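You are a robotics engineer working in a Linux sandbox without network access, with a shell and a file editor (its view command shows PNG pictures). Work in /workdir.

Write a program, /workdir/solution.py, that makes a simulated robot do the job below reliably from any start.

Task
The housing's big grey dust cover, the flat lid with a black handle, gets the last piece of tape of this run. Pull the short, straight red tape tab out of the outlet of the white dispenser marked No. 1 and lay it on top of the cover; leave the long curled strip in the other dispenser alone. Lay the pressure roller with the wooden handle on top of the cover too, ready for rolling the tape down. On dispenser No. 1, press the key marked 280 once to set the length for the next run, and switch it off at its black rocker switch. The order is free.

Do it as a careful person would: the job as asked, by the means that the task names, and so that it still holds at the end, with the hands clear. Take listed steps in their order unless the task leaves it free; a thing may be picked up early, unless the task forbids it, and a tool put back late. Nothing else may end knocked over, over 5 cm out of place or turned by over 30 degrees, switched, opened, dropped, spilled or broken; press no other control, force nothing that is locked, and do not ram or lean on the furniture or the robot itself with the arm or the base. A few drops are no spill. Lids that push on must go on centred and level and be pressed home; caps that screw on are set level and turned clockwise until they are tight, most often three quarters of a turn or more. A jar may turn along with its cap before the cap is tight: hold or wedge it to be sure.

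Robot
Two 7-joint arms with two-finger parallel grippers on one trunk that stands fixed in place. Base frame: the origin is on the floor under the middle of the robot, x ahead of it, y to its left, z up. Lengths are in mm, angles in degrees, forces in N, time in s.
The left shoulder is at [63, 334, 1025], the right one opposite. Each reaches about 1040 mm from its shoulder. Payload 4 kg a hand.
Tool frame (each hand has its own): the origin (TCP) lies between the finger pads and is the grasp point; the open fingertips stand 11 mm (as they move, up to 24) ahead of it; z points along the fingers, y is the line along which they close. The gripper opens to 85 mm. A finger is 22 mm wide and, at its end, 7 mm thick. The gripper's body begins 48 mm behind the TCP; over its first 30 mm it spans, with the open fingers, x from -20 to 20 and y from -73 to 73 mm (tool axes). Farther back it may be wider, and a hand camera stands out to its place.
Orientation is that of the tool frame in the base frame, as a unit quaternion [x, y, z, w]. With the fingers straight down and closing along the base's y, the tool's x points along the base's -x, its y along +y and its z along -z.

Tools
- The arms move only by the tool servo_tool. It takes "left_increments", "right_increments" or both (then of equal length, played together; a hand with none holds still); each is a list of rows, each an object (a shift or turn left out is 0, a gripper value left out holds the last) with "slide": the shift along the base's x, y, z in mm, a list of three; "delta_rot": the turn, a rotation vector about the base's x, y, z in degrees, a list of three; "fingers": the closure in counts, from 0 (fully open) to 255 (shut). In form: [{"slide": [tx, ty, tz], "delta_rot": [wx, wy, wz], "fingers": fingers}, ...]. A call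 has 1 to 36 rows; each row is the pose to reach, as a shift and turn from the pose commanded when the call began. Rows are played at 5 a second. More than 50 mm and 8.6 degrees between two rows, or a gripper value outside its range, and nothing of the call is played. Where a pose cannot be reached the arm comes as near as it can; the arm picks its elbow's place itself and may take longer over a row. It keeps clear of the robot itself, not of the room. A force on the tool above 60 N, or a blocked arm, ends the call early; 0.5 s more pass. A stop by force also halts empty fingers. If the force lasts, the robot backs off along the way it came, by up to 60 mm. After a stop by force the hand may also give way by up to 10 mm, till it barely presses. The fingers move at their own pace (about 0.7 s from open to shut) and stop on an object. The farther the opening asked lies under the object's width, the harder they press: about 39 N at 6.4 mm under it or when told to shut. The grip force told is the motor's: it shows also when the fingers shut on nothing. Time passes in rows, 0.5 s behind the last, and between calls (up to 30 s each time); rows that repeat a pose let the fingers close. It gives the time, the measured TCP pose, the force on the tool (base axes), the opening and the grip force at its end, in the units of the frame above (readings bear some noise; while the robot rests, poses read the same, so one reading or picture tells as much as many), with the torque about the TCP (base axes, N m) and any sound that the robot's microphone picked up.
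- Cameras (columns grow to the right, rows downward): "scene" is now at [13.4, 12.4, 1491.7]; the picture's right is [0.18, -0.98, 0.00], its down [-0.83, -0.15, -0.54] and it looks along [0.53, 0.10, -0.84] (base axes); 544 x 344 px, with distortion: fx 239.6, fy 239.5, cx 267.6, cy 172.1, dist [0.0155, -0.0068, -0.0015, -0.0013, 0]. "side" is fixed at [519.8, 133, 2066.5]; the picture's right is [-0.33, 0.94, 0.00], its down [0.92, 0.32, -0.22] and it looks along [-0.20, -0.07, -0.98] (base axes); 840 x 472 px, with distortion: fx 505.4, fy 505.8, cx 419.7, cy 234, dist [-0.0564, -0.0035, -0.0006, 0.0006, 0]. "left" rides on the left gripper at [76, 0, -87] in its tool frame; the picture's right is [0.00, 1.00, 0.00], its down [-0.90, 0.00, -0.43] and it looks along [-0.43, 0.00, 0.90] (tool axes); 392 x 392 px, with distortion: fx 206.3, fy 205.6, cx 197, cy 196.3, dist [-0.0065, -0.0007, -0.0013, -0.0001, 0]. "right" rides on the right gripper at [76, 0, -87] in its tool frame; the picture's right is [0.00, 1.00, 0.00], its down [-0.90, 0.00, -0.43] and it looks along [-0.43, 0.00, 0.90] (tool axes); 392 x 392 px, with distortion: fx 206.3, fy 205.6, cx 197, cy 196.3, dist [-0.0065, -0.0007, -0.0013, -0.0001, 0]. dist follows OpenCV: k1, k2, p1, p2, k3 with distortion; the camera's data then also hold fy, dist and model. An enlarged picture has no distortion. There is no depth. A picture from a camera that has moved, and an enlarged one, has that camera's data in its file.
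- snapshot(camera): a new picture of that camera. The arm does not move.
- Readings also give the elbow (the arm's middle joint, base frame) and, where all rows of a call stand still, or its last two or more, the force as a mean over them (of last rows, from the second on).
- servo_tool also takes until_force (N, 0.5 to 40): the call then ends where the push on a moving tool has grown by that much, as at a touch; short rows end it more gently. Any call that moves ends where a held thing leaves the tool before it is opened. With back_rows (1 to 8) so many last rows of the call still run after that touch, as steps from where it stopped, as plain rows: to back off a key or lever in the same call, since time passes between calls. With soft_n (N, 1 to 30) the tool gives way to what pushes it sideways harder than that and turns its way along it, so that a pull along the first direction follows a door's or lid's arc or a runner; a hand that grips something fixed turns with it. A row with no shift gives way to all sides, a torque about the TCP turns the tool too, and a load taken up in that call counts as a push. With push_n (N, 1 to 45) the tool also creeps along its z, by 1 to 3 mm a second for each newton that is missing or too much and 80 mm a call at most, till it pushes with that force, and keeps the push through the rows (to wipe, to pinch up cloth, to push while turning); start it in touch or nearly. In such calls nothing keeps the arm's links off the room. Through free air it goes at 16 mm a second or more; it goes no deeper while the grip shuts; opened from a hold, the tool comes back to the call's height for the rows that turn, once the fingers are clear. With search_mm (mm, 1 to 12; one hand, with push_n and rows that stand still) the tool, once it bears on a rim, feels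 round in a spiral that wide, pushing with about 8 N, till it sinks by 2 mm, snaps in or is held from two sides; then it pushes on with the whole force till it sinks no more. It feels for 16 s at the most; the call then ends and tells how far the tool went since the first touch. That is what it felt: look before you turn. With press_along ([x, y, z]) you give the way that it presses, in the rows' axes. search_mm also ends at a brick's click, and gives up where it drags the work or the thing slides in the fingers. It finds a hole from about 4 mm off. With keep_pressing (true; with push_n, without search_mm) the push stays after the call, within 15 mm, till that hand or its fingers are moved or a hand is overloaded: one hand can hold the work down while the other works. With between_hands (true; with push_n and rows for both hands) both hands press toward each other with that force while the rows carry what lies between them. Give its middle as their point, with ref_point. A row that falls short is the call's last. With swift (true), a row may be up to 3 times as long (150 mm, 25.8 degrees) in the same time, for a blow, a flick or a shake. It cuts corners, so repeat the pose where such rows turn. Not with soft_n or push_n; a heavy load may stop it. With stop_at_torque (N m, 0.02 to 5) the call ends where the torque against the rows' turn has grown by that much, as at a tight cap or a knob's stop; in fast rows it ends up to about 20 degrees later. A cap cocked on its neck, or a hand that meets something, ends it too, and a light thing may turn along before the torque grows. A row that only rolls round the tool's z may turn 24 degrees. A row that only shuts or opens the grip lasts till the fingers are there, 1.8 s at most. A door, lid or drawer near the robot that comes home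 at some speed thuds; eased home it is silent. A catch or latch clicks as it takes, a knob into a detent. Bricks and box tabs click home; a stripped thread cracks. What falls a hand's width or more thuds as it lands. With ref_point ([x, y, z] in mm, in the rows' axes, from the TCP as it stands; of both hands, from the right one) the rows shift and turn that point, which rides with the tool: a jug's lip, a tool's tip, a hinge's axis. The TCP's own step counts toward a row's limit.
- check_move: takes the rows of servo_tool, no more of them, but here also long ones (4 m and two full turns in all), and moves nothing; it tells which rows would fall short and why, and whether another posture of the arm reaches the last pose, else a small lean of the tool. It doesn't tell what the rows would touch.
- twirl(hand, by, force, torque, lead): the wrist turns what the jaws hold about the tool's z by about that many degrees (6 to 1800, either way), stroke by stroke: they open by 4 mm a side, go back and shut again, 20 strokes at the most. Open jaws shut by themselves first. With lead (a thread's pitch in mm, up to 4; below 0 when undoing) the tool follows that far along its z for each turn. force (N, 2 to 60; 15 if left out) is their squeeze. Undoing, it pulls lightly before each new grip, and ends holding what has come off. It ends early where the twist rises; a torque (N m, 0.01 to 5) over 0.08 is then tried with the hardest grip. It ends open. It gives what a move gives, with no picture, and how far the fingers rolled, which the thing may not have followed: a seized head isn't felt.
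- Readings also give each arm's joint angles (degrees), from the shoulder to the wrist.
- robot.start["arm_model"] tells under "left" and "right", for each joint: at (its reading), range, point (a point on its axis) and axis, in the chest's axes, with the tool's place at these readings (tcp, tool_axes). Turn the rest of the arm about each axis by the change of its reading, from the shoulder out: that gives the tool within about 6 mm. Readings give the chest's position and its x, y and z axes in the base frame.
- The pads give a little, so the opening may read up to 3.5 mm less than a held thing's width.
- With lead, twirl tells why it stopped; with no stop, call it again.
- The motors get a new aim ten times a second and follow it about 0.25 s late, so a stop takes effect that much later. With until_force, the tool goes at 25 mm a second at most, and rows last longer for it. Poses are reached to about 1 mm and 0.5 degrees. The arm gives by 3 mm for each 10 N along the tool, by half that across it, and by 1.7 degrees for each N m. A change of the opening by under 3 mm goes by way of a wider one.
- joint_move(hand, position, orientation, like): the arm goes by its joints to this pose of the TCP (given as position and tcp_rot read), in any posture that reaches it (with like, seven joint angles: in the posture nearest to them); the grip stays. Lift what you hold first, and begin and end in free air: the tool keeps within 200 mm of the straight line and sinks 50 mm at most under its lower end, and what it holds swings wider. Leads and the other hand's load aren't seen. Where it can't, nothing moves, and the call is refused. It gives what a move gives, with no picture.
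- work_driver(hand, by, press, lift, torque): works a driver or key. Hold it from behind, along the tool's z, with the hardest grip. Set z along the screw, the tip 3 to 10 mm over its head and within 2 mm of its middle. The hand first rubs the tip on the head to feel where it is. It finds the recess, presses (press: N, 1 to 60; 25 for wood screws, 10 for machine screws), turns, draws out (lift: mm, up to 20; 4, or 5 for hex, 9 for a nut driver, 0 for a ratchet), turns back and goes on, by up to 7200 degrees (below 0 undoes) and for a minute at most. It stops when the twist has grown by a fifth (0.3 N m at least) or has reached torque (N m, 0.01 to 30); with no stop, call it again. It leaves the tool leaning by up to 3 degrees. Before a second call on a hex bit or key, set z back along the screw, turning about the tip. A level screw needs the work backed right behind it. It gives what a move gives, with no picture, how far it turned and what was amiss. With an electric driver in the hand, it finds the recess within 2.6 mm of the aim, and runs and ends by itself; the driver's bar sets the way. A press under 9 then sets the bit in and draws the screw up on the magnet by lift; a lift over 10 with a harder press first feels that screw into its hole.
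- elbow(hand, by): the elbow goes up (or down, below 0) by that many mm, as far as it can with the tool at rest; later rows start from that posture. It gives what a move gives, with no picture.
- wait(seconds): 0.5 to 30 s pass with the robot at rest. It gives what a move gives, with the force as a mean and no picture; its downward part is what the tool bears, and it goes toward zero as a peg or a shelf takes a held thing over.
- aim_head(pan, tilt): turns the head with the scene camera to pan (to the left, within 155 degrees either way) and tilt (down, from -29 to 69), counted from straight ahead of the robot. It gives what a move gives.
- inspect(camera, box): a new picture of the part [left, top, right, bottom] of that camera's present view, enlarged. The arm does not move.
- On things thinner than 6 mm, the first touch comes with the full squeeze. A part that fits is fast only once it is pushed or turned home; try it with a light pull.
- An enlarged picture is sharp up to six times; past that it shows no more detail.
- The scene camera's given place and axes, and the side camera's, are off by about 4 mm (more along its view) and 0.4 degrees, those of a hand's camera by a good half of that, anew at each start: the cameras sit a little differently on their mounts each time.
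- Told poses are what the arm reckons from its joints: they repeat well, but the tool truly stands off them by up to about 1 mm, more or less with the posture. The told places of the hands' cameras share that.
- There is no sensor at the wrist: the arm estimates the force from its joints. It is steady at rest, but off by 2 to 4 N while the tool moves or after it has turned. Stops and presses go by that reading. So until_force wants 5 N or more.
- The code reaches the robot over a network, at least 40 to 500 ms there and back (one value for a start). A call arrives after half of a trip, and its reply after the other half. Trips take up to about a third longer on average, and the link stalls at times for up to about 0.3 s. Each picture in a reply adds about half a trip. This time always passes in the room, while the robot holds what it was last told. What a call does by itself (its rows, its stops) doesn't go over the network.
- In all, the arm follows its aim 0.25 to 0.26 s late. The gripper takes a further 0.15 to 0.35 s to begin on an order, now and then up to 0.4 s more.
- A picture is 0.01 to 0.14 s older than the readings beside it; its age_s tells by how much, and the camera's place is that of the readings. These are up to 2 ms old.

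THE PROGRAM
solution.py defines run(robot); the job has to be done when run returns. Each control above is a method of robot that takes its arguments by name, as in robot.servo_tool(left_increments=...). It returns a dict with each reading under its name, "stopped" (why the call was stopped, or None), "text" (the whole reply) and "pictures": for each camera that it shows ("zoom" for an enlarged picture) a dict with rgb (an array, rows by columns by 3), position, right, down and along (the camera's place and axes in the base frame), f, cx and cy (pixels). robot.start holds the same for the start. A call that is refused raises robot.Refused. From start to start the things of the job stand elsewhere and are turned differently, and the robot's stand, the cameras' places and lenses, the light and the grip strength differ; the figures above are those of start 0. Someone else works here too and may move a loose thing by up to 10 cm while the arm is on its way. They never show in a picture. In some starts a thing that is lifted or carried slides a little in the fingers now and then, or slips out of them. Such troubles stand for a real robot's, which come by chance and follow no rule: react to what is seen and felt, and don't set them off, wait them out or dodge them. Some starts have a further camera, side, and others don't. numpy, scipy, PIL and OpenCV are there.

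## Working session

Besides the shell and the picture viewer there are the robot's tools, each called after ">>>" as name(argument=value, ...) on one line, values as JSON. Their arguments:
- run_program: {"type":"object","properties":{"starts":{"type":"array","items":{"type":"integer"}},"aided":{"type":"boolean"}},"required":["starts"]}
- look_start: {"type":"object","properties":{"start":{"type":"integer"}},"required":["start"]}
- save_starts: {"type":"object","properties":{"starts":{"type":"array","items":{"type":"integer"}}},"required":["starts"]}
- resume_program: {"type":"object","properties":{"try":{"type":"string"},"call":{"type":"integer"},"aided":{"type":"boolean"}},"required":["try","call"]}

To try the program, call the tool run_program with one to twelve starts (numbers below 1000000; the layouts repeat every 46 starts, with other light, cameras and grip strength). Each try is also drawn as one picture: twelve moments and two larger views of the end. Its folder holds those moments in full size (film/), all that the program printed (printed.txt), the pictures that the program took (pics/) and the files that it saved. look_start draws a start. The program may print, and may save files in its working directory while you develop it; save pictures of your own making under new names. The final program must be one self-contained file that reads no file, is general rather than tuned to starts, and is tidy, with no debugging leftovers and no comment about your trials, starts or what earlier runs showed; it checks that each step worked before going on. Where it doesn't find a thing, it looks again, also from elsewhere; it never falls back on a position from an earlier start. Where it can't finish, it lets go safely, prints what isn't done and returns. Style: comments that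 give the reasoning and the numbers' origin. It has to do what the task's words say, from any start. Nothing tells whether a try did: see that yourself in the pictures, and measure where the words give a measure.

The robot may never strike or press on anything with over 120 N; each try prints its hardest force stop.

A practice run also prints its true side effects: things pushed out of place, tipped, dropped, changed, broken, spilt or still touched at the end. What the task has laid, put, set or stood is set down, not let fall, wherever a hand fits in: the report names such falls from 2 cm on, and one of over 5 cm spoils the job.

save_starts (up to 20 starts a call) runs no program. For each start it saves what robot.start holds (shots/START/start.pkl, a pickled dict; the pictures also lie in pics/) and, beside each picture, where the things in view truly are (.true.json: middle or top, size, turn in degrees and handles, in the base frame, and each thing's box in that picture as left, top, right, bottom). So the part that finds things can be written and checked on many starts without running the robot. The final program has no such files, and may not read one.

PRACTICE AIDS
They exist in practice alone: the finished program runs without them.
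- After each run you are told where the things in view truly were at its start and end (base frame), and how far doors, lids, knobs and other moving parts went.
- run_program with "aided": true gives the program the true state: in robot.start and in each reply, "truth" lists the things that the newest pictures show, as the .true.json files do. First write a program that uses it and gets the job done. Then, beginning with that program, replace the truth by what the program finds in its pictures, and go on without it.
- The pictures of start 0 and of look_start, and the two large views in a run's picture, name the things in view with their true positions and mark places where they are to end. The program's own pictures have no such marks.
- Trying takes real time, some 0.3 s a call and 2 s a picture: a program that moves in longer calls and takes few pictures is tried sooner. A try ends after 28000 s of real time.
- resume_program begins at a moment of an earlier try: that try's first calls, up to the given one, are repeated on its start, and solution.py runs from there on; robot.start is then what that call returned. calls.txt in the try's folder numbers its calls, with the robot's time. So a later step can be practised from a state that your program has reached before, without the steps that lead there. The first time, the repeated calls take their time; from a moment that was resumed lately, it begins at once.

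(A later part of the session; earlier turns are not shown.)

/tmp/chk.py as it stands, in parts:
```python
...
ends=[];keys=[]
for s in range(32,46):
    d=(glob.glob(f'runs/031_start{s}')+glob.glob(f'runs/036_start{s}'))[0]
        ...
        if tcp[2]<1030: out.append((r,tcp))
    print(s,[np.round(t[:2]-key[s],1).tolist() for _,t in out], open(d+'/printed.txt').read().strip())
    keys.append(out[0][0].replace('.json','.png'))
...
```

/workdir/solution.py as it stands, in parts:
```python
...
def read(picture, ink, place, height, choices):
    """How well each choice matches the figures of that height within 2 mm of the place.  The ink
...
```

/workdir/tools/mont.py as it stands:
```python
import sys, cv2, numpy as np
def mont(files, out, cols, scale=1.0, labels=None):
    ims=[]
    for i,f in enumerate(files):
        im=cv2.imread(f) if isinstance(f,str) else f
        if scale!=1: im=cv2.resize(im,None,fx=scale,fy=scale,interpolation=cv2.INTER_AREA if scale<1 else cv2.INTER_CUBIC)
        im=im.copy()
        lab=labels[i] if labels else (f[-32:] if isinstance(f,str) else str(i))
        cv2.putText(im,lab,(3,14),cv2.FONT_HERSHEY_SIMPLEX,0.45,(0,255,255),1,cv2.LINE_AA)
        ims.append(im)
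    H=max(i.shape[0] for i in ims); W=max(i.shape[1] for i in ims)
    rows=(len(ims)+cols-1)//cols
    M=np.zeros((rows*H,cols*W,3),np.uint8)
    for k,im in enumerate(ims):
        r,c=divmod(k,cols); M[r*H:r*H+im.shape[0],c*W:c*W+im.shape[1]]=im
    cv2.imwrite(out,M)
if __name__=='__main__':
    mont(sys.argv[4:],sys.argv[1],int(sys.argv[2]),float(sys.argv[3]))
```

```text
truly, at the start (base frame, mm): tape tab middle [411.0, -259.0, 859.0], its own corners [[380.0, -253.0, 856.0], [383.0, -273.0, 856.0], [442.0, -265.0, 860.0], [439.0, -245.0, 860.0]], 100% lying open; dust cover middle [617.0, 332.0, 806.0], turned 93.0 degrees; pressure roller middle [532.0, -105.0, 793.0], turned 0.0 degrees; first dispenser short length key middle [525.0, -302.0, 936.0], slid to -0.0 (shut 0.0, open 2.0); first dispenser power switch middle [462.0, -311.0, 939.0], turned to 7.0 degrees (shut -7.0, open 7.0); first dispenser roller knob middle [458.0, -253.0, 946.0], turned to 70.0 degrees (shut -70.0, open 70.0); first dispenser feed key middle [487.0, -307.0, 936.0], slid to -0.0 (shut 0.0, open 2.0); first dispenser tab length key middle [506.0, -305.0, 936.0], slid to -0.0 (shut 0.0, open 2.0); second dispenser roller knob middle [476.0, -393.0, 946.0], turned to 70.0 degrees (shut -70.0, open 70.0); first dispenser long length key middle [544.0, -300.0, 936.0], slid to -0.0 (shut 0.0, open 2.0); second dispenser power switch middle [480.0, -451.0, 939.0], turned to 7.0 degrees (shut -7.0, open 7.0); first dispenser mode switch middle [598.0, -293.0, 939.0], turned to -7.0 degrees (shut -7.0, open 7.0); second dispenser feed key middle [505.0, -447.0, 936.0], slid to -0.0 (shut 0.0, open 2.0); second dispenser tab length key middle [524.0, -445.0, 936.0], slid to -0.0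 (shut 0.0, open 2.0); second dispenser short length key middle [543.0, -442.0, 936.0], slid to -0.0 (shut 0.0, open 2.0)
truly, at the end (base frame, mm): tape tab middle [531.0, 220.0, 783.0], its own corners [[500.0, 228.0, 784.0], [501.0, 209.0, 783.0], [561.0, 212.0, 783.0], [560.0, 232.0, 783.0]], 100% lying open; dust cover middle [617.0, 332.0, 806.0], turned 93.0 degrees; pressure roller middle [611.0, 105.0, 796.0], turned 26.0 degrees; first dispenser short length key middle [525.0, -302.0, 936.0], slid to -0.0 (shut 0.0, open 2.0); first dispenser power switch middle [462.0, -311.0, 939.0], turned to -7.0 degrees (shut -7.0, open 7.0); second dispenser roller knob middle [476.0, -393.0, 946.0], turned to 70.0 degrees (shut -70.0, open 70.0); second dispenser power switch middle [480.0, -451.0, 939.0], turned to 7.0 degrees (shut -7.0, open 7.0); second dispenser feed key middle [505.0, -447.0, 936.0], slid to -0.0 (shut 0.0, open 2.0); first dispenser feed key middle [487.0, -307.0, 936.0], slid to -0.0 (shut 0.0, open 2.0); second dispenser tab length key middle [524.0, -445.0, 936.0], slid to -0.0 (shut 0.0, open 2.0); first dispenser roller knob middle [458.0, -253.0, 946.0], turned to 70.0 degrees (shut -70.0, open 70.0); first dispenser tab length key middle [506.0, -305.0, 936.0], slid to -0.0 (shut 0.0, open 2.0); second dispenser short length key middle [543.0, -442.0, 936.0], slid to -0.0 (shut 0.0, open 2.0); second dispenser long length key middle [562.0, -440.0, 936.0], slid to -0.0 (shut 0.0, open 2.0); first dispenser long length key middle [544.0, -300.0, 936.0], slid to -0.0 (shut 0.0, open 2.0); second dispenser mode switch middle [616.0, -433.0, 939.0], turned to -7.0 degrees (shut -7.0, open 7.0)
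truly, parts that move: first dispenser short length key slides from 0 (shut) to 2 (open) mm: -0 at the start, -0 to -0 on the way, -0 at the end; first dispenser power switch turns from -7 (shut) to 7 (open) degrees: 7 at the start, -7 to 7 on the way, -7 at the end; first dispenser roller knob turns from -70 (shut) to 70 (open) degrees: 70 at the start, 70 to 70 on the way, 70 at the end; first dispenser feed key slides from 0 (shut) to 2 (open) mm: -0 at the start, -0 to -0 on the way, -0 at the end; first dispenser tab length key slides from 0 (shut) to 2 (open) mm: -0 at the start, -0 to -0 on the way, -0 at the end; second dispenser roller knob turns from -70 (shut) to 70 (open) degrees: 70 at the start, 70 to 70 on the way, 70 at the end; first dispenser long length key slides from 0 (shut) to 2 (open) mm: -0 at the start, -0 to -0 on the way, -0 at the end; second dispenser power switch turns from -7 (shut) to 7 (open) degrees: 7 at the start, 7 to 7 on the way, 7 at the end
All done.

start 1396: the program ran to its end; ended at 247 s after 117 calls; force stops 0; side effects: none; picture: runs/041_start1396/film.png
truly, at the start (base frame, mm): tape tab middle [311.0, -259.0, 859.0], its own corners [[280.0, -253.0, 856.0], [283.0, -273.0, 856.0], [342.0, -265.0, 860.0], [339.0, -245.0, 860.0]], 100% lying open; dust cover middle [480.0, 341.0, 805.0], turned -83.0 degrees; pressure roller middle [395.0, -110.0, 789.0], turned -166.0 degrees; first dispenser short length key middle [425.0, -302.0, 936.0], slid to -0.0 (shut 0.0, open 2.0); first dispenser power switch middle [362.0, -311.0, 939.0], turned to 7.0 degrees (shut -7.0, open 7.0); first dispenser roller knob middle [358.0, -253.0, 946.0], turned to 70.0 degrees (shut -70.0, open 70.0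); first dispenser feed key middle [387.0, -307.0, 936.0], slid to -0.0 (shut 0.0, open 2.0); first dispenser tab length key middle [406.0, -305.0, 936.0], slid to -0.0 (shut 0.0, open 2.0); first dispenser long length key middle [444.0, -300.0, 936.0], slid to -0.0 (shut 0.0, open 2.0); second dispenser roller knob middle [376.0, -393.0, 946.0], turned to 70.0 degrees (shut -70.0, open 70.0); first dispenser mode switch middle [498.0, -293.0, 939.0], turned to -7.0 degrees (shut -7.0, open 7.0); second dispenser power switch middle [380.0, -451.0, 939.0], turned to 7.0 degrees (shut -7.0, open 7.0); second dispenser feed key middle [405.0, -447.0, 936.0], slid to -0.0 (shut 0.0, open 2.0); second dispenser tab length key middle [424.0, -445.0, 936.0], slid to -0.0 (shut 0.0, open 2.0); second dispenser short length key middle [443.0, -442.0, 936.0], slid to -0.0 (shut 0.0, open 2.0); first dispenser reel hub middle [515.0, -238.0, 910.0], turned to 0.0 degrees (shut 0.0, open 360.0)
truly, at the end (base frame, mm): tape tab middle [403.0, 232.0, 783.0], its own corners [[375.0, 247.0, 783.0], [372.0, 227.0, 783.0], [431.0, 217.0, 783.0], [433.0, 237.0, 783.0]], 100% lying open; dust cover middle [480.0, 341.0, 805.0], turned -83.0 degrees; pressure roller middle [495.0, 115.0, 796.0], turned -147.0 degrees; first dispenser short length key middle [425.0, -302.0, 936.0], slid to -0.0 (shut 0.0, open 2.0); first dispenser power switch middle [362.0, -311.0, 939.0], turned to -7.0 degrees (shut -7.0, open 7.0); second dispenser roller knob middle [376.0, -393.0, 946.0], turned to 70.0 degrees (shut -70.0, open 70.0); second dispenser power switch middle [380.0, -451.0, 939.0], turned to 7.0 degrees (shut -7.0, open 7.0); second dispenser feed key middle [405.0, -447.0,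 936.0], slid to -0.0 (shut 0.0, open 2.0); second dispenser tab length key middle [424.0, -445.0, 936.0], slid to -0.0 (shut 0.0, open 2.0); second dispenser short length key middle [443.0, -442.0, 936.0], slid to -0.0 (shut 0.0, open 2.0); first dispenser feed key middle [387.0, -307.0, 936.0], slid to -0.0 (shut 0.0, open 2.0); second dispenser long length key middle [462.0, -440.0, 936.0], slid to -0.0 (shut 0.0, open 2.0); first dispenser tab length key middle [406.0, -305.0, 936.0], slid to -0.0 (shut 0.0, open 2.0); first dispenser roller knob middle [358.0, -253.0, 946.0], turned to 70.0 degrees (shut -70.0, open 70.0); first dispenser long length key middle [444.0, -300.0, 936.0], slid to -0.0 (shut 0.0, open 2.0); second dispenser mode switch middle [516.0, -433.0, 939.0], turned to -7.0 degrees (shut -7.0, open 7.0)
truly, parts that move: first dispenser short length key slides from 0 (shut) to 2 (open) mm: -0 at the start, -0 to -0 on the way, -0 at the end; first dispenser power switch turns from -7 (shut) to 7 (open) degrees: 7 at the start, -7 to 7 on the way, -7 at the end; first dispenser roller knob turns from -70 (shut) to 70 (open) degrees: 70 at the start, 70 to 70 on the way, 70 at the end; first dispenser feed key slides from 0 (shut) to 2 (open) mm: -0 at the start, -0 to -0 on the way, -0 at the end; first dispenser tab length key slides from 0 (shut) to 2 (open) mm: -0 at the start, -0 to -0 on the way, -0 at the end; first dispenser long length key slides from 0 (shut) to 2 (open) mm: -0 at the start, -0 to -0 on the way, -0 at the end; second dispenser roller knob turns from -70 (shut) to 70 (open) degrees: 70 at the start, 70 to 70 on the way, 70 at the end; first dispenser mode switch turns from -7 (shut) to 7 (open) degrees: -7 at the start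, -7 to -7 on the way, -7 at the end
All done.

start 1397: the program ran to its end; ended at 212 s after 116 calls; force stops 0; side effects: none; picture: runs/041_start1397/film.png
truly, at the start (base frame, mm): tape tab middle [361.0, -209.0, 859.0], its own corners [[330.0, -203.0, 856.0], [333.0, -223.0, 856.0], [392.0, -215.0, 860.0], [389.0, -195.0, 860.0]], 100% lying open; dust cover middle [570.0, 350.0, 806.0], turned -90.0 degrees; pressure roller middle [476.0, -61.0, 793.0], turned -179.0 degrees; first dispenser short length key middle [475.0, -252.0, 936.0], slid to -0.0 (shut 0.0, open 2.0); first dispenser power switch middle [412.0, -261.0, 939.0], turned to 7.0 degrees (shut -7.0, open 7.0); first dispenser roller knob middle [408.0, -203.0, 946.0], turned to 70.0 degrees (shut -70.0, open 70.0); first dispenser feed key middle [437.0, -257.0, 936.0], slid to -0.0 (shut 0.0, open 2.0); first dispenser tab length key middle [456.0, -255.0, 936.0], slid to -0.0 (shut 0.0, open 2.0); second dispenser roller knob middle [426.0, -343.0, 946.0], turned to 70.0 degrees (shut -70.0, open 70.0); first dispenser long length key middle [494.0, -250.0, 936.0], slid to -0.0 (shut 0.0, open 2.0); first dispenser mode switch middle [548.0, -243.0, 939.0], turned to -7.0 degrees (shut -7.0, open 7.0); second dispenser power switch middle [430.0, -401.0, 939.0], turned to 7.0 degrees (shut -7.0, open 7.0); second dispenser feed key middle [455.0, -397.0, 936.0], slid to -0.0 (shut 0.0, open 2.0); second dispenser tab length key middle [474.0, -395.0, 936.0], slid to -0.0 (shut 0.0, open 2.0); second dispenser short length key middle [493.0, -392.0, 936.0], slid to -0.0 (shut 0.0, open 2.0); second dispenser long length key middle [512.0, -390.0, 936.0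], slid to -0.0 (shut 0.0, open 2.0)
truly, at the end (base frame, mm): tape tab middle [485.0, 246.0, 783.0], its own corners [[454.0, 254.0, 783.0], [456.0, 234.0, 783.0], [515.0, 238.0, 783.0], [513.0, 258.0, 783.0]], 100% lying open; dust cover middle [570.0, 350.0, 806.0], turned -90.0 degrees; pressure roller middle [566.0, 131.0, 796.0], turned -155.0 degrees; first dispenser short length key middle [475.0, -252.0, 936.0], slid to -0.0 (shut 0.0, open 2.0); first dispenser power switch middle [412.0, -261.0, 939.0], turned to -7.0 degrees (shut -7.0, open 7.0); second dispenser power switch middle [430.0, -401.0, 939.0], turned to 7.0 degrees (shut -7.0, open 7.0); second dispenser roller knob middle [426.0, -343.0, 946.0], turned to 70.0 degrees (shut -70.0, open 70.0); second dispenser feed key middle [455.0, -397.0, 936.0], slid to -0.0 (shut 0.0, open 2.0); second dispenser tab length key middle [474.0, -395.0, 936.0], slid to -0.0 (shut 0.0, open 2.0); second dispenser short length key middle [493.0, -392.0, 936.0], slid to -0.0 (shut 0.0, open 2.0); second dispenser long length key middle [512.0, -390.0, 936.0], slid to -0.0 (shut 0.0, open 2.0); first dispenser feed key middle [437.0, -257.0, 936.0], slid to -0.0 (shut 0.0, open 2.0); first dispenser tab length key middle [456.0, -255.0, 936.0], slid to -0.0 (shut 0.0, open 2.0); first dispenser roller knob middle [408.0, -203.0, 946.0], turned to 70.0 degrees (shut -70.0, open 70.0); second dispenser mode switch middle [566.0, -383.0, 939.0], turned to -7.0 degrees (shut -7.0, open 7.0); first dispenser long length key middle [494.0, -250.0, 936.0], slid to -0.0 (shut 0.0, open 2.0)
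truly, parts that move: first dispenser short length key slides from 0 (shut) to 2 (open) mm: -0 at the start, -0 to -0 on the way, -0 at the end; first dispenser power switch turns from -7 (shut) to 7 (open) degrees: 7 at the start, -7 to 7 on the way, -7 at the end; first dispenser roller knob turns from -70 (shut) to 70 (open) degrees: 70 at the start, 70 to 70 on the way, 70 at the end; first dispenser feed key slides from 0 (shut) to 2 (open) mm: -0 at the start, -0 to -0 on the way, -0 at the end; first dispenser tab length key slides from 0 (shut) to 2 (open) mm: -0 at the start, -0 to -0 on the way, -0 at the end; second dispenser roller knob turns from -70 (shut) to 70 (open) degrees: 70 at the start, 70 to 70 on the way, 70 at the end; first dispenser long length key slides from 0 (shut) to 2 (open) mm: -0 at the start, -0 to -0 on the way, -0 at the end; first dispenser mode switch turns from -7 (shut) to 7 (open) degrees: -7 at the start, -7 to -7 on the way, -7 at the end
All done.

start 1398: the program ran to its end; ended at 209 s after 116 calls; force stops 0; side effects: none; picture: runs/041_start1398/film.png
truly, at the start (base frame, mm): tape tab middle [361.0, -159.0, 859.0], its own corners [[330.0, -153.0, 856.0], [333.0, -173.0, 856.0], [392.0, -165.0, 860.0], [389.0, -145.0, 860.0]], 100% lying open; dust cover middle [587.0, 430.0, 806.0], turned -90.0 degrees; pressure roller middle [482.0, -5.0, 793.0], turned 0.0 degrees; first dispenser short length key middle [475.0, -202.0, 936.0], slid to -0.0 (shut 0.0, open 2.0); first dispenser power switch middle [412.0, -211.0, 939.0], turned to 7.0 degrees (shut -7.0, open 7.0); first dispenser roller knob middle [408.0, -153.0, 946.0], turned to 70.0 degrees (shut -70.0, open 70.0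); first dispenser feed key middle [437.0, -207.0, 936.0], slid to -0.0 (shut 0.0, open 2.0); first dispenser tab length key middle [456.0, -205.0, 936.0], slid to -0.0 (shut 0.0, open 2.0); first dispenser long length key middle [494.0, -200.0, 936.0], slid to -0.0 (shut 0.0, open 2.0); second dispenser roller knob middle [426.0, -293.0, 946.0], turned to 70.0 degrees (shut -70.0, open 70.0); first dispenser mode switch middle [548.0, -193.0, 939.0], turned to -7.0 degrees (shut -7.0, open 7.0); first dispenser reel hub middle [565.0, -138.0, 910.0], turned to 0.0 degrees (shut 0.0, open 360.0); second dispenser power switch middle [430.0, -351.0, 939.0], turned to 7.0 degrees (shut -7.0, open 7.0); first tape dispenser middle [483.0, -159.0, 857.0], turned -82.0 degrees; second dispenser feed key middle [455.0, -347.0, 936.0], slid to -0.0 (shut 0.0, open 2.0); second dispenser tab length key middle [474.0, -345.0, 936.0], slid to -0.0 (shut 0.0, open 2.0)
truly, at the end (base frame, mm): tape tab middle [512.0, 320.0, 784.0], its own corners [[483.0, 331.0, 784.0], [482.0, 311.0, 783.0], [542.0, 309.0, 783.0], [541.0, 329.0, 784.0]], 100% lying open; dust cover middle [587.0, 430.0, 806.0], turned -90.0 degrees; pressure roller middle [583.0, 201.0, 796.0], turned 24.0 degrees; first dispenser short length key middle [475.0, -202.0, 936.0], slid to -0.0 (shut 0.0, open 2.0); first dispenser power switch middle [412.0, -211.0, 939.0], turned to -7.0 degrees (shut -7.0, open 7.0); second dispenser power switch middle [430.0, -351.0, 939.0], turned to 7.0 degrees (shut -7.0, open 7.0); second dispenser roller knob middle [426.0, -293.0, 946.0], turned to 70.0 degrees (shut -70.0, open 70.0); second dispenser feed key middle [455.0, -347.0, 936.0], slid to -0.0 (shut 0.0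, open 2.0); second dispenser tab length key middle [474.0, -345.0, 936.0], slid to -0.0 (shut 0.0, open 2.0); second dispenser short length key middle [493.0, -342.0, 936.0], slid to -0.0 (shut 0.0, open 2.0); second dispenser long length key middle [512.0, -340.0, 936.0], slid to -0.0 (shut 0.0, open 2.0); first dispenser feed key middle [437.0, -207.0, 936.0], slid to -0.0 (shut 0.0, open 2.0); second dispenser mode switch middle [566.0, -333.0, 939.0], turned to -7.0 degrees (shut -7.0, open 7.0); first dispenser tab length key middle [456.0, -205.0, 936.0], slid to -0.0 (shut 0.0, open 2.0); first dispenser roller knob middle [408.0, -153.0, 946.0], turned to 70.0 degrees (shut -70.0, open 70.0); first dispenser long length key middle [494.0, -200.0, 936.0], slid to -0.0 (shut 0.0, open 2.0)
truly, parts that move: first dispenser short length key slides from 0 (shut) to 2 (open) mm: -0 at the start, -0 to -0 on the way, -0 at the end; first dispenser power switch turns from -7 (shut) to 7 (open) degrees: 7 at the start, -7 to 7 on the way, -7 at the end; first dispenser roller knob turns from -70 (shut) to 70 (open) degrees: 70 at the start, 70 to 70 on the way, 70 at the end; first dispenser feed key slides from 0 (shut) to 2 (open) mm: -0 at the start, -0 to -0 on the way, -0 at the end; first dispenser tab length key slides from 0 (shut) to 2 (open) mm: -0 at the start, -0 to -0 on the way, -0 at the end; first dispenser long length key slides from 0 (shut) to 2 (open) mm: -0 at the start, -0 to -0 on the way, -0 at the end; second dispenser roller knob turns from -70 (shut) to 70 (open) degrees: 70 at the start, 70 to 70 on the way, 70 at the end; first dispenser mode switch turns from -7 (shut) to 7 (open) degrees: -7 at the start, -7 to -7 on the way, -7 at the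 end
All done.

start 1399: the program ran to its end; ended at 198 s after 116 calls; force stops 0; side effects: none; picture: runs/041_start1399/film.png
truly, at the start (base frame, mm): tape tab middle [411.0, -209.0, 859.0], its own corners [[380.0, -203.0, 856.0], [383.0, -223.0, 856.0], [442.0, -215.0, 860.0], [439.0, -195.0, 860.0]], 100% lying open; dust cover middle [620.0, 350.0, 806.0], turned -90.0 degrees; pressure roller middle [521.0, -52.0, 793.0], turned 2.0 degrees; first dispenser short length key middle [525.0, -252.0, 936.0], slid to -0.0 (shut 0.0, open 2.0); first dispenser power switch middle [462.0, -261.0, 939.0], turned to 7.0 degrees (shut -7.0, open 7.0); first dispenser roller knob middle [458.0, -203.0, 946.0], turned to 70.0 degrees (shut -70.0, open 70.0); first dispenser feed key middle [487.0, -257.0, 936.0], slid to -0.0 (shut 0.0, open 2.0); first dispenser tab length key middle [506.0, -255.0, 936.0], slid to -0.0 (shut 0.0, open 2.0); second dispenser roller knob middle [476.0, -343.0, 946.0], turned to 70.0 degrees (shut -70.0, open 70.0); first dispenser long length key middle [544.0, -250.0, 936.0], slid to -0.0 (shut 0.0, open 2.0); second dispenser power switch middle [480.0, -401.0, 939.0], turned to 7.0 degrees (shut -7.0, open 7.0); first dispenser mode switch middle [598.0, -243.0, 939.0], turned to -7.0 degrees (shut -7.0, open 7.0); second dispenser feed key middle [505.0, -397.0, 936.0], slid to -0.0 (shut 0.0, open 2.0); second dispenser tab length key middle [524.0, -395.0, 936.0], slid to -0.0 (shut 0.0, open 2.0); second dispenser short length key middle [543.0, -392.0, 936.0], slid to -0.0 (shut 0.0, open 2.0); first dispenser reel hub middle [615.0, -188.0, 910.0], turned to 0.0 degrees (shut 0.0, open 360.0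)
truly, at the end (base frame, mm): tape tab middle [533.0, 234.0, 783.0], its own corners [[504.0, 244.0, 783.0], [504.0, 224.0, 783.0], [561.0, 222.0, 783.0], [563.0, 242.0, 783.0]], 100% lying open; dust cover middle [620.0, 350.0, 806.0], turned -90.0 degrees; pressure roller middle [610.0, 114.0, 796.0], turned 23.0 degrees; first dispenser short length key middle [525.0, -252.0, 936.0], slid to -0.0 (shut 0.0, open 2.0); first dispenser power switch middle [462.0, -261.0, 939.0], turned to -7.0 degrees (shut -7.0, open 7.0); second dispenser power switch middle [480.0, -401.0, 939.0], turned to 7.0 degrees (shut -7.0, open 7.0); second dispenser roller knob middle [476.0, -343.0, 946.0], turned to 70.0 degrees (shut -70.0, open 70.0); second dispenser feed key middle [505.0, -397.0, 936.0], slid to -0.0 (shut 0.0, open 2.0); second dispenser tab length key middle [524.0, -395.0, 936.0], slid to -0.0 (shut 0.0, open 2.0); second dispenser short length key middle [543.0, -392.0, 936.0], slid to -0.0 (shut 0.0, open 2.0); first dispenser feed key middle [487.0, -257.0, 936.0], slid to -0.0 (shut 0.0, open 2.0); second dispenser long length key middle [562.0, -390.0, 936.0], slid to -0.0 (shut 0.0, open 2.0); first dispenser roller knob middle [458.0, -203.0, 946.0], turned to 70.0 degrees (shut -70.0, open 70.0); first dispenser tab length key middle [506.0, -255.0, 936.0], slid to -0.0 (shut 0.0, open 2.0); first dispenser long length key middle [544.0, -250.0, 936.0], slid to -0.0 (shut 0.0, open 2.0); second dispenser mode switch middle [616.0, -383.0, 939.0], turned to -7.0 degrees (shut -7.0, open 7.0)
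truly, parts that move: first dispenser short length key slides from 0 (shut) to 2 (open) mm: -0 at the start, -0 to -0 on the way, -0 at the end; first dispenser power switch turns from -7 (shut) to 7 (open) degrees: 7 at the start, -7 to 7 on the way, -7 at the end; first dispenser roller knob turns from -70 (shut) to 70 (open) degrees: 70 at the start, 70 to 70 on the way, 70 at the end; first dispenser feed key slides from 0 (shut) to 2 (open) mm: -0 at the start, -0 to -0 on the way, -0 at the end; first dispenser tab length key slides from 0 (shut) to 2 (open) mm: -0 at the start, -0 to -0 on the way, -0 at the end; second dispenser roller knob turns from -70 (shut) to 70 (open) degrees: 70 at the start, 70 to 70 on the way, 70 at the end; first dispenser long length key slides from 0 (shut) to 2 (open) mm: -0 at the start, -0 to -0 on the way, -0 at the end; second dispenser power switch turns from -7 (shut) to 7 (open) degrees: 7 at the start, 7 to 7 on the way, 7 at the end
All done.
```

```bash
cd /workdir && python3 - <<'EOF'
import re
t=open('/tmp/chk.py').read()
t=re.sub(r"key=\{.*\}\n","key={934:(525,-252),980:(525,-252),941:(475,-252),942:(475,-302),1382:(425,-252),1385:(475,-252),1389:(475,-252),1390:(525,-252),1392:(525,-202),1395:(525,-302),1396:(425,-302),1397:(475,-252),1398:(475,-202),1399:(525,-252)}\n",t)
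t=t.replace("range(32,46)","key").replace("031_","040_").replace("036_","041_").replace(", open(d+'/printed.txt').read().strip())",")").replace("1.1)","0.9)")
exec(t)
EOF
diff <(cut -d' ' -f4- runs/036_start39/calls.txt) <(cut -d' ' -f4- runs/041_start1396/calls.txt) | tr '\n' ' '; echo; python3 tools/mont.py /tmp/m.png 4 0.7 $(ls runs/041_start1392/pics/*_left.png | sed -n 2,5p) $(ls runs/041_start1390/pics/*_left.png | sed -n 4,7p); cmp solution.py runs/041_start1399/solution.py && echo identical
```

```text
934 [[1.1, 0.2], [-56.2, -7.9]]
980 [[0.2, -0.8], [-56.0, -8.7]]
941 [[-0.4, 0.2], [-57.7, -7.3]]
942 [[-1.6, -0.6], [-58.4, -7.3]]
1382 [[0.3, -0.9], [-55.5, -7.9]]
1385 [[0.1, -0.2], [-57.3, -6.9]]
1389 [[-0.2, -0.1], [-56.8, -7.5]]
1390 [[0.0, -0.3], [-56.2, -7.3]]
1392 [[-0.6, -1.7], [-57.7, -8.2]]
1395 [[0.8, 0.4], [-56.8, -7.4]]
1396 [[0.1, -0.4], [-56.6, -7.1]]
1397 [[-1.1, 0.6], [-57.4, -7.1]]
1398 [[1.2, 0.3], [-56.2, -8.3]]
1399 [[0.8, 0.3], [-56.3, -7.0]]
96a97 > check_move 
identical
```

View /tmp/ends.png

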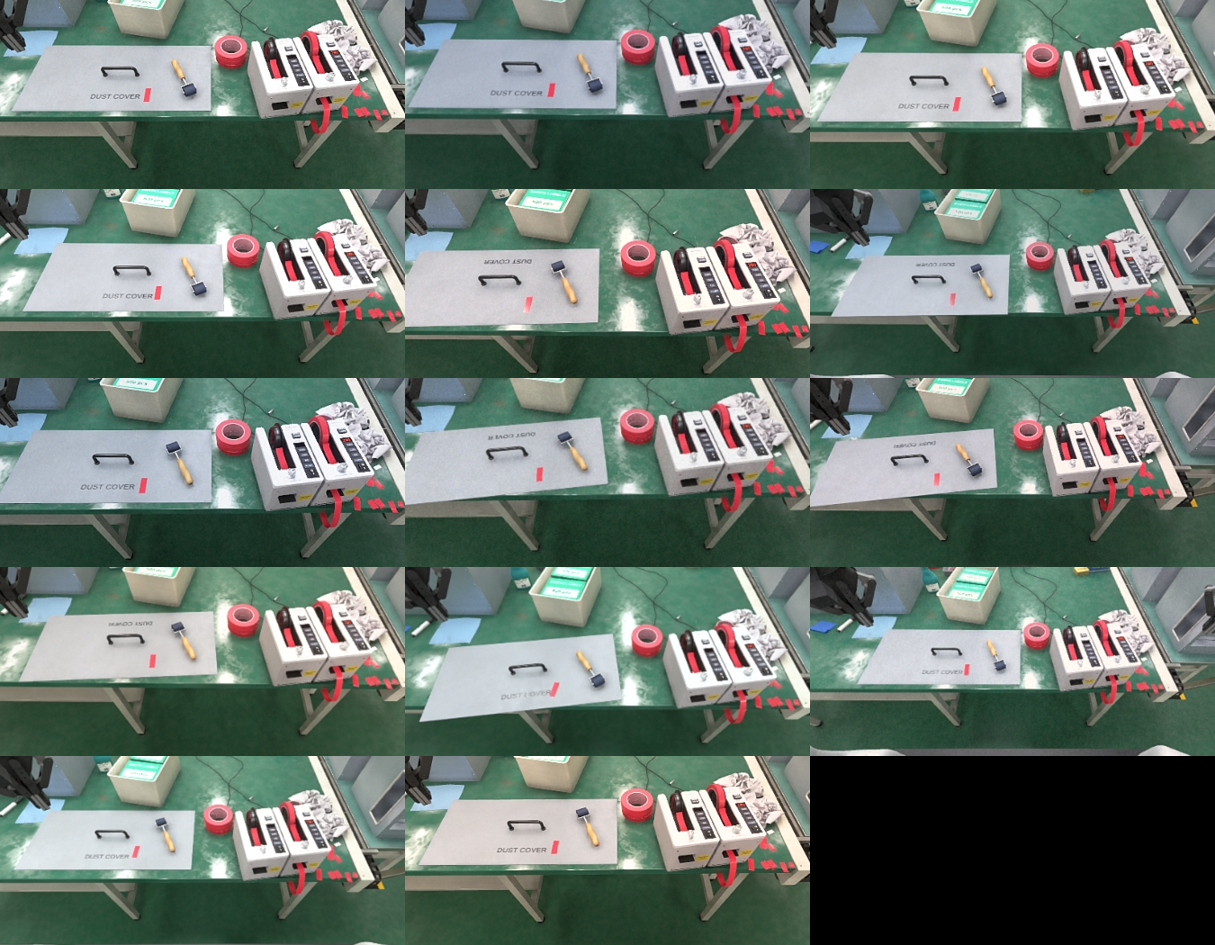

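View /tmp/m.png

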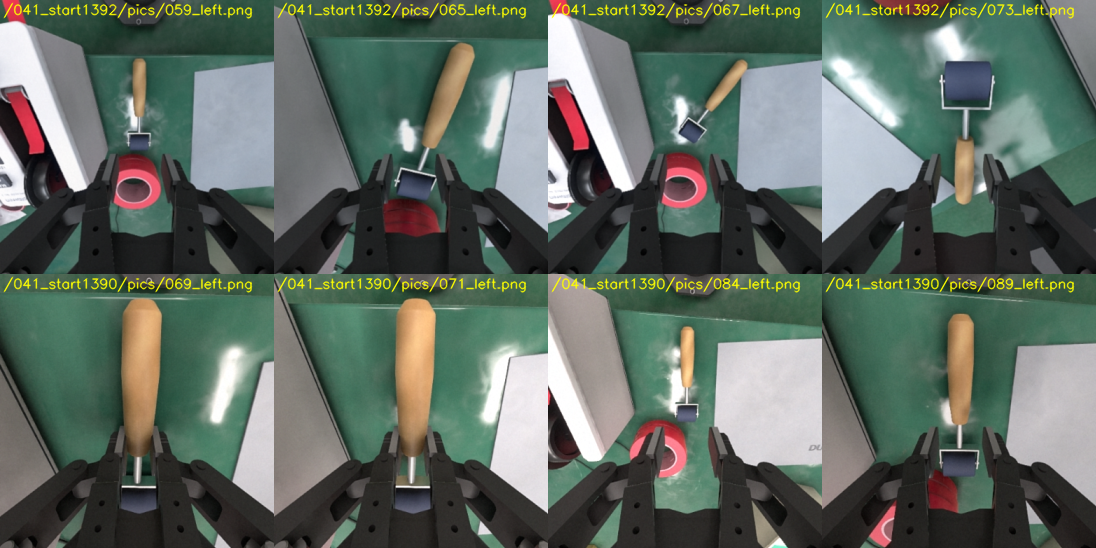

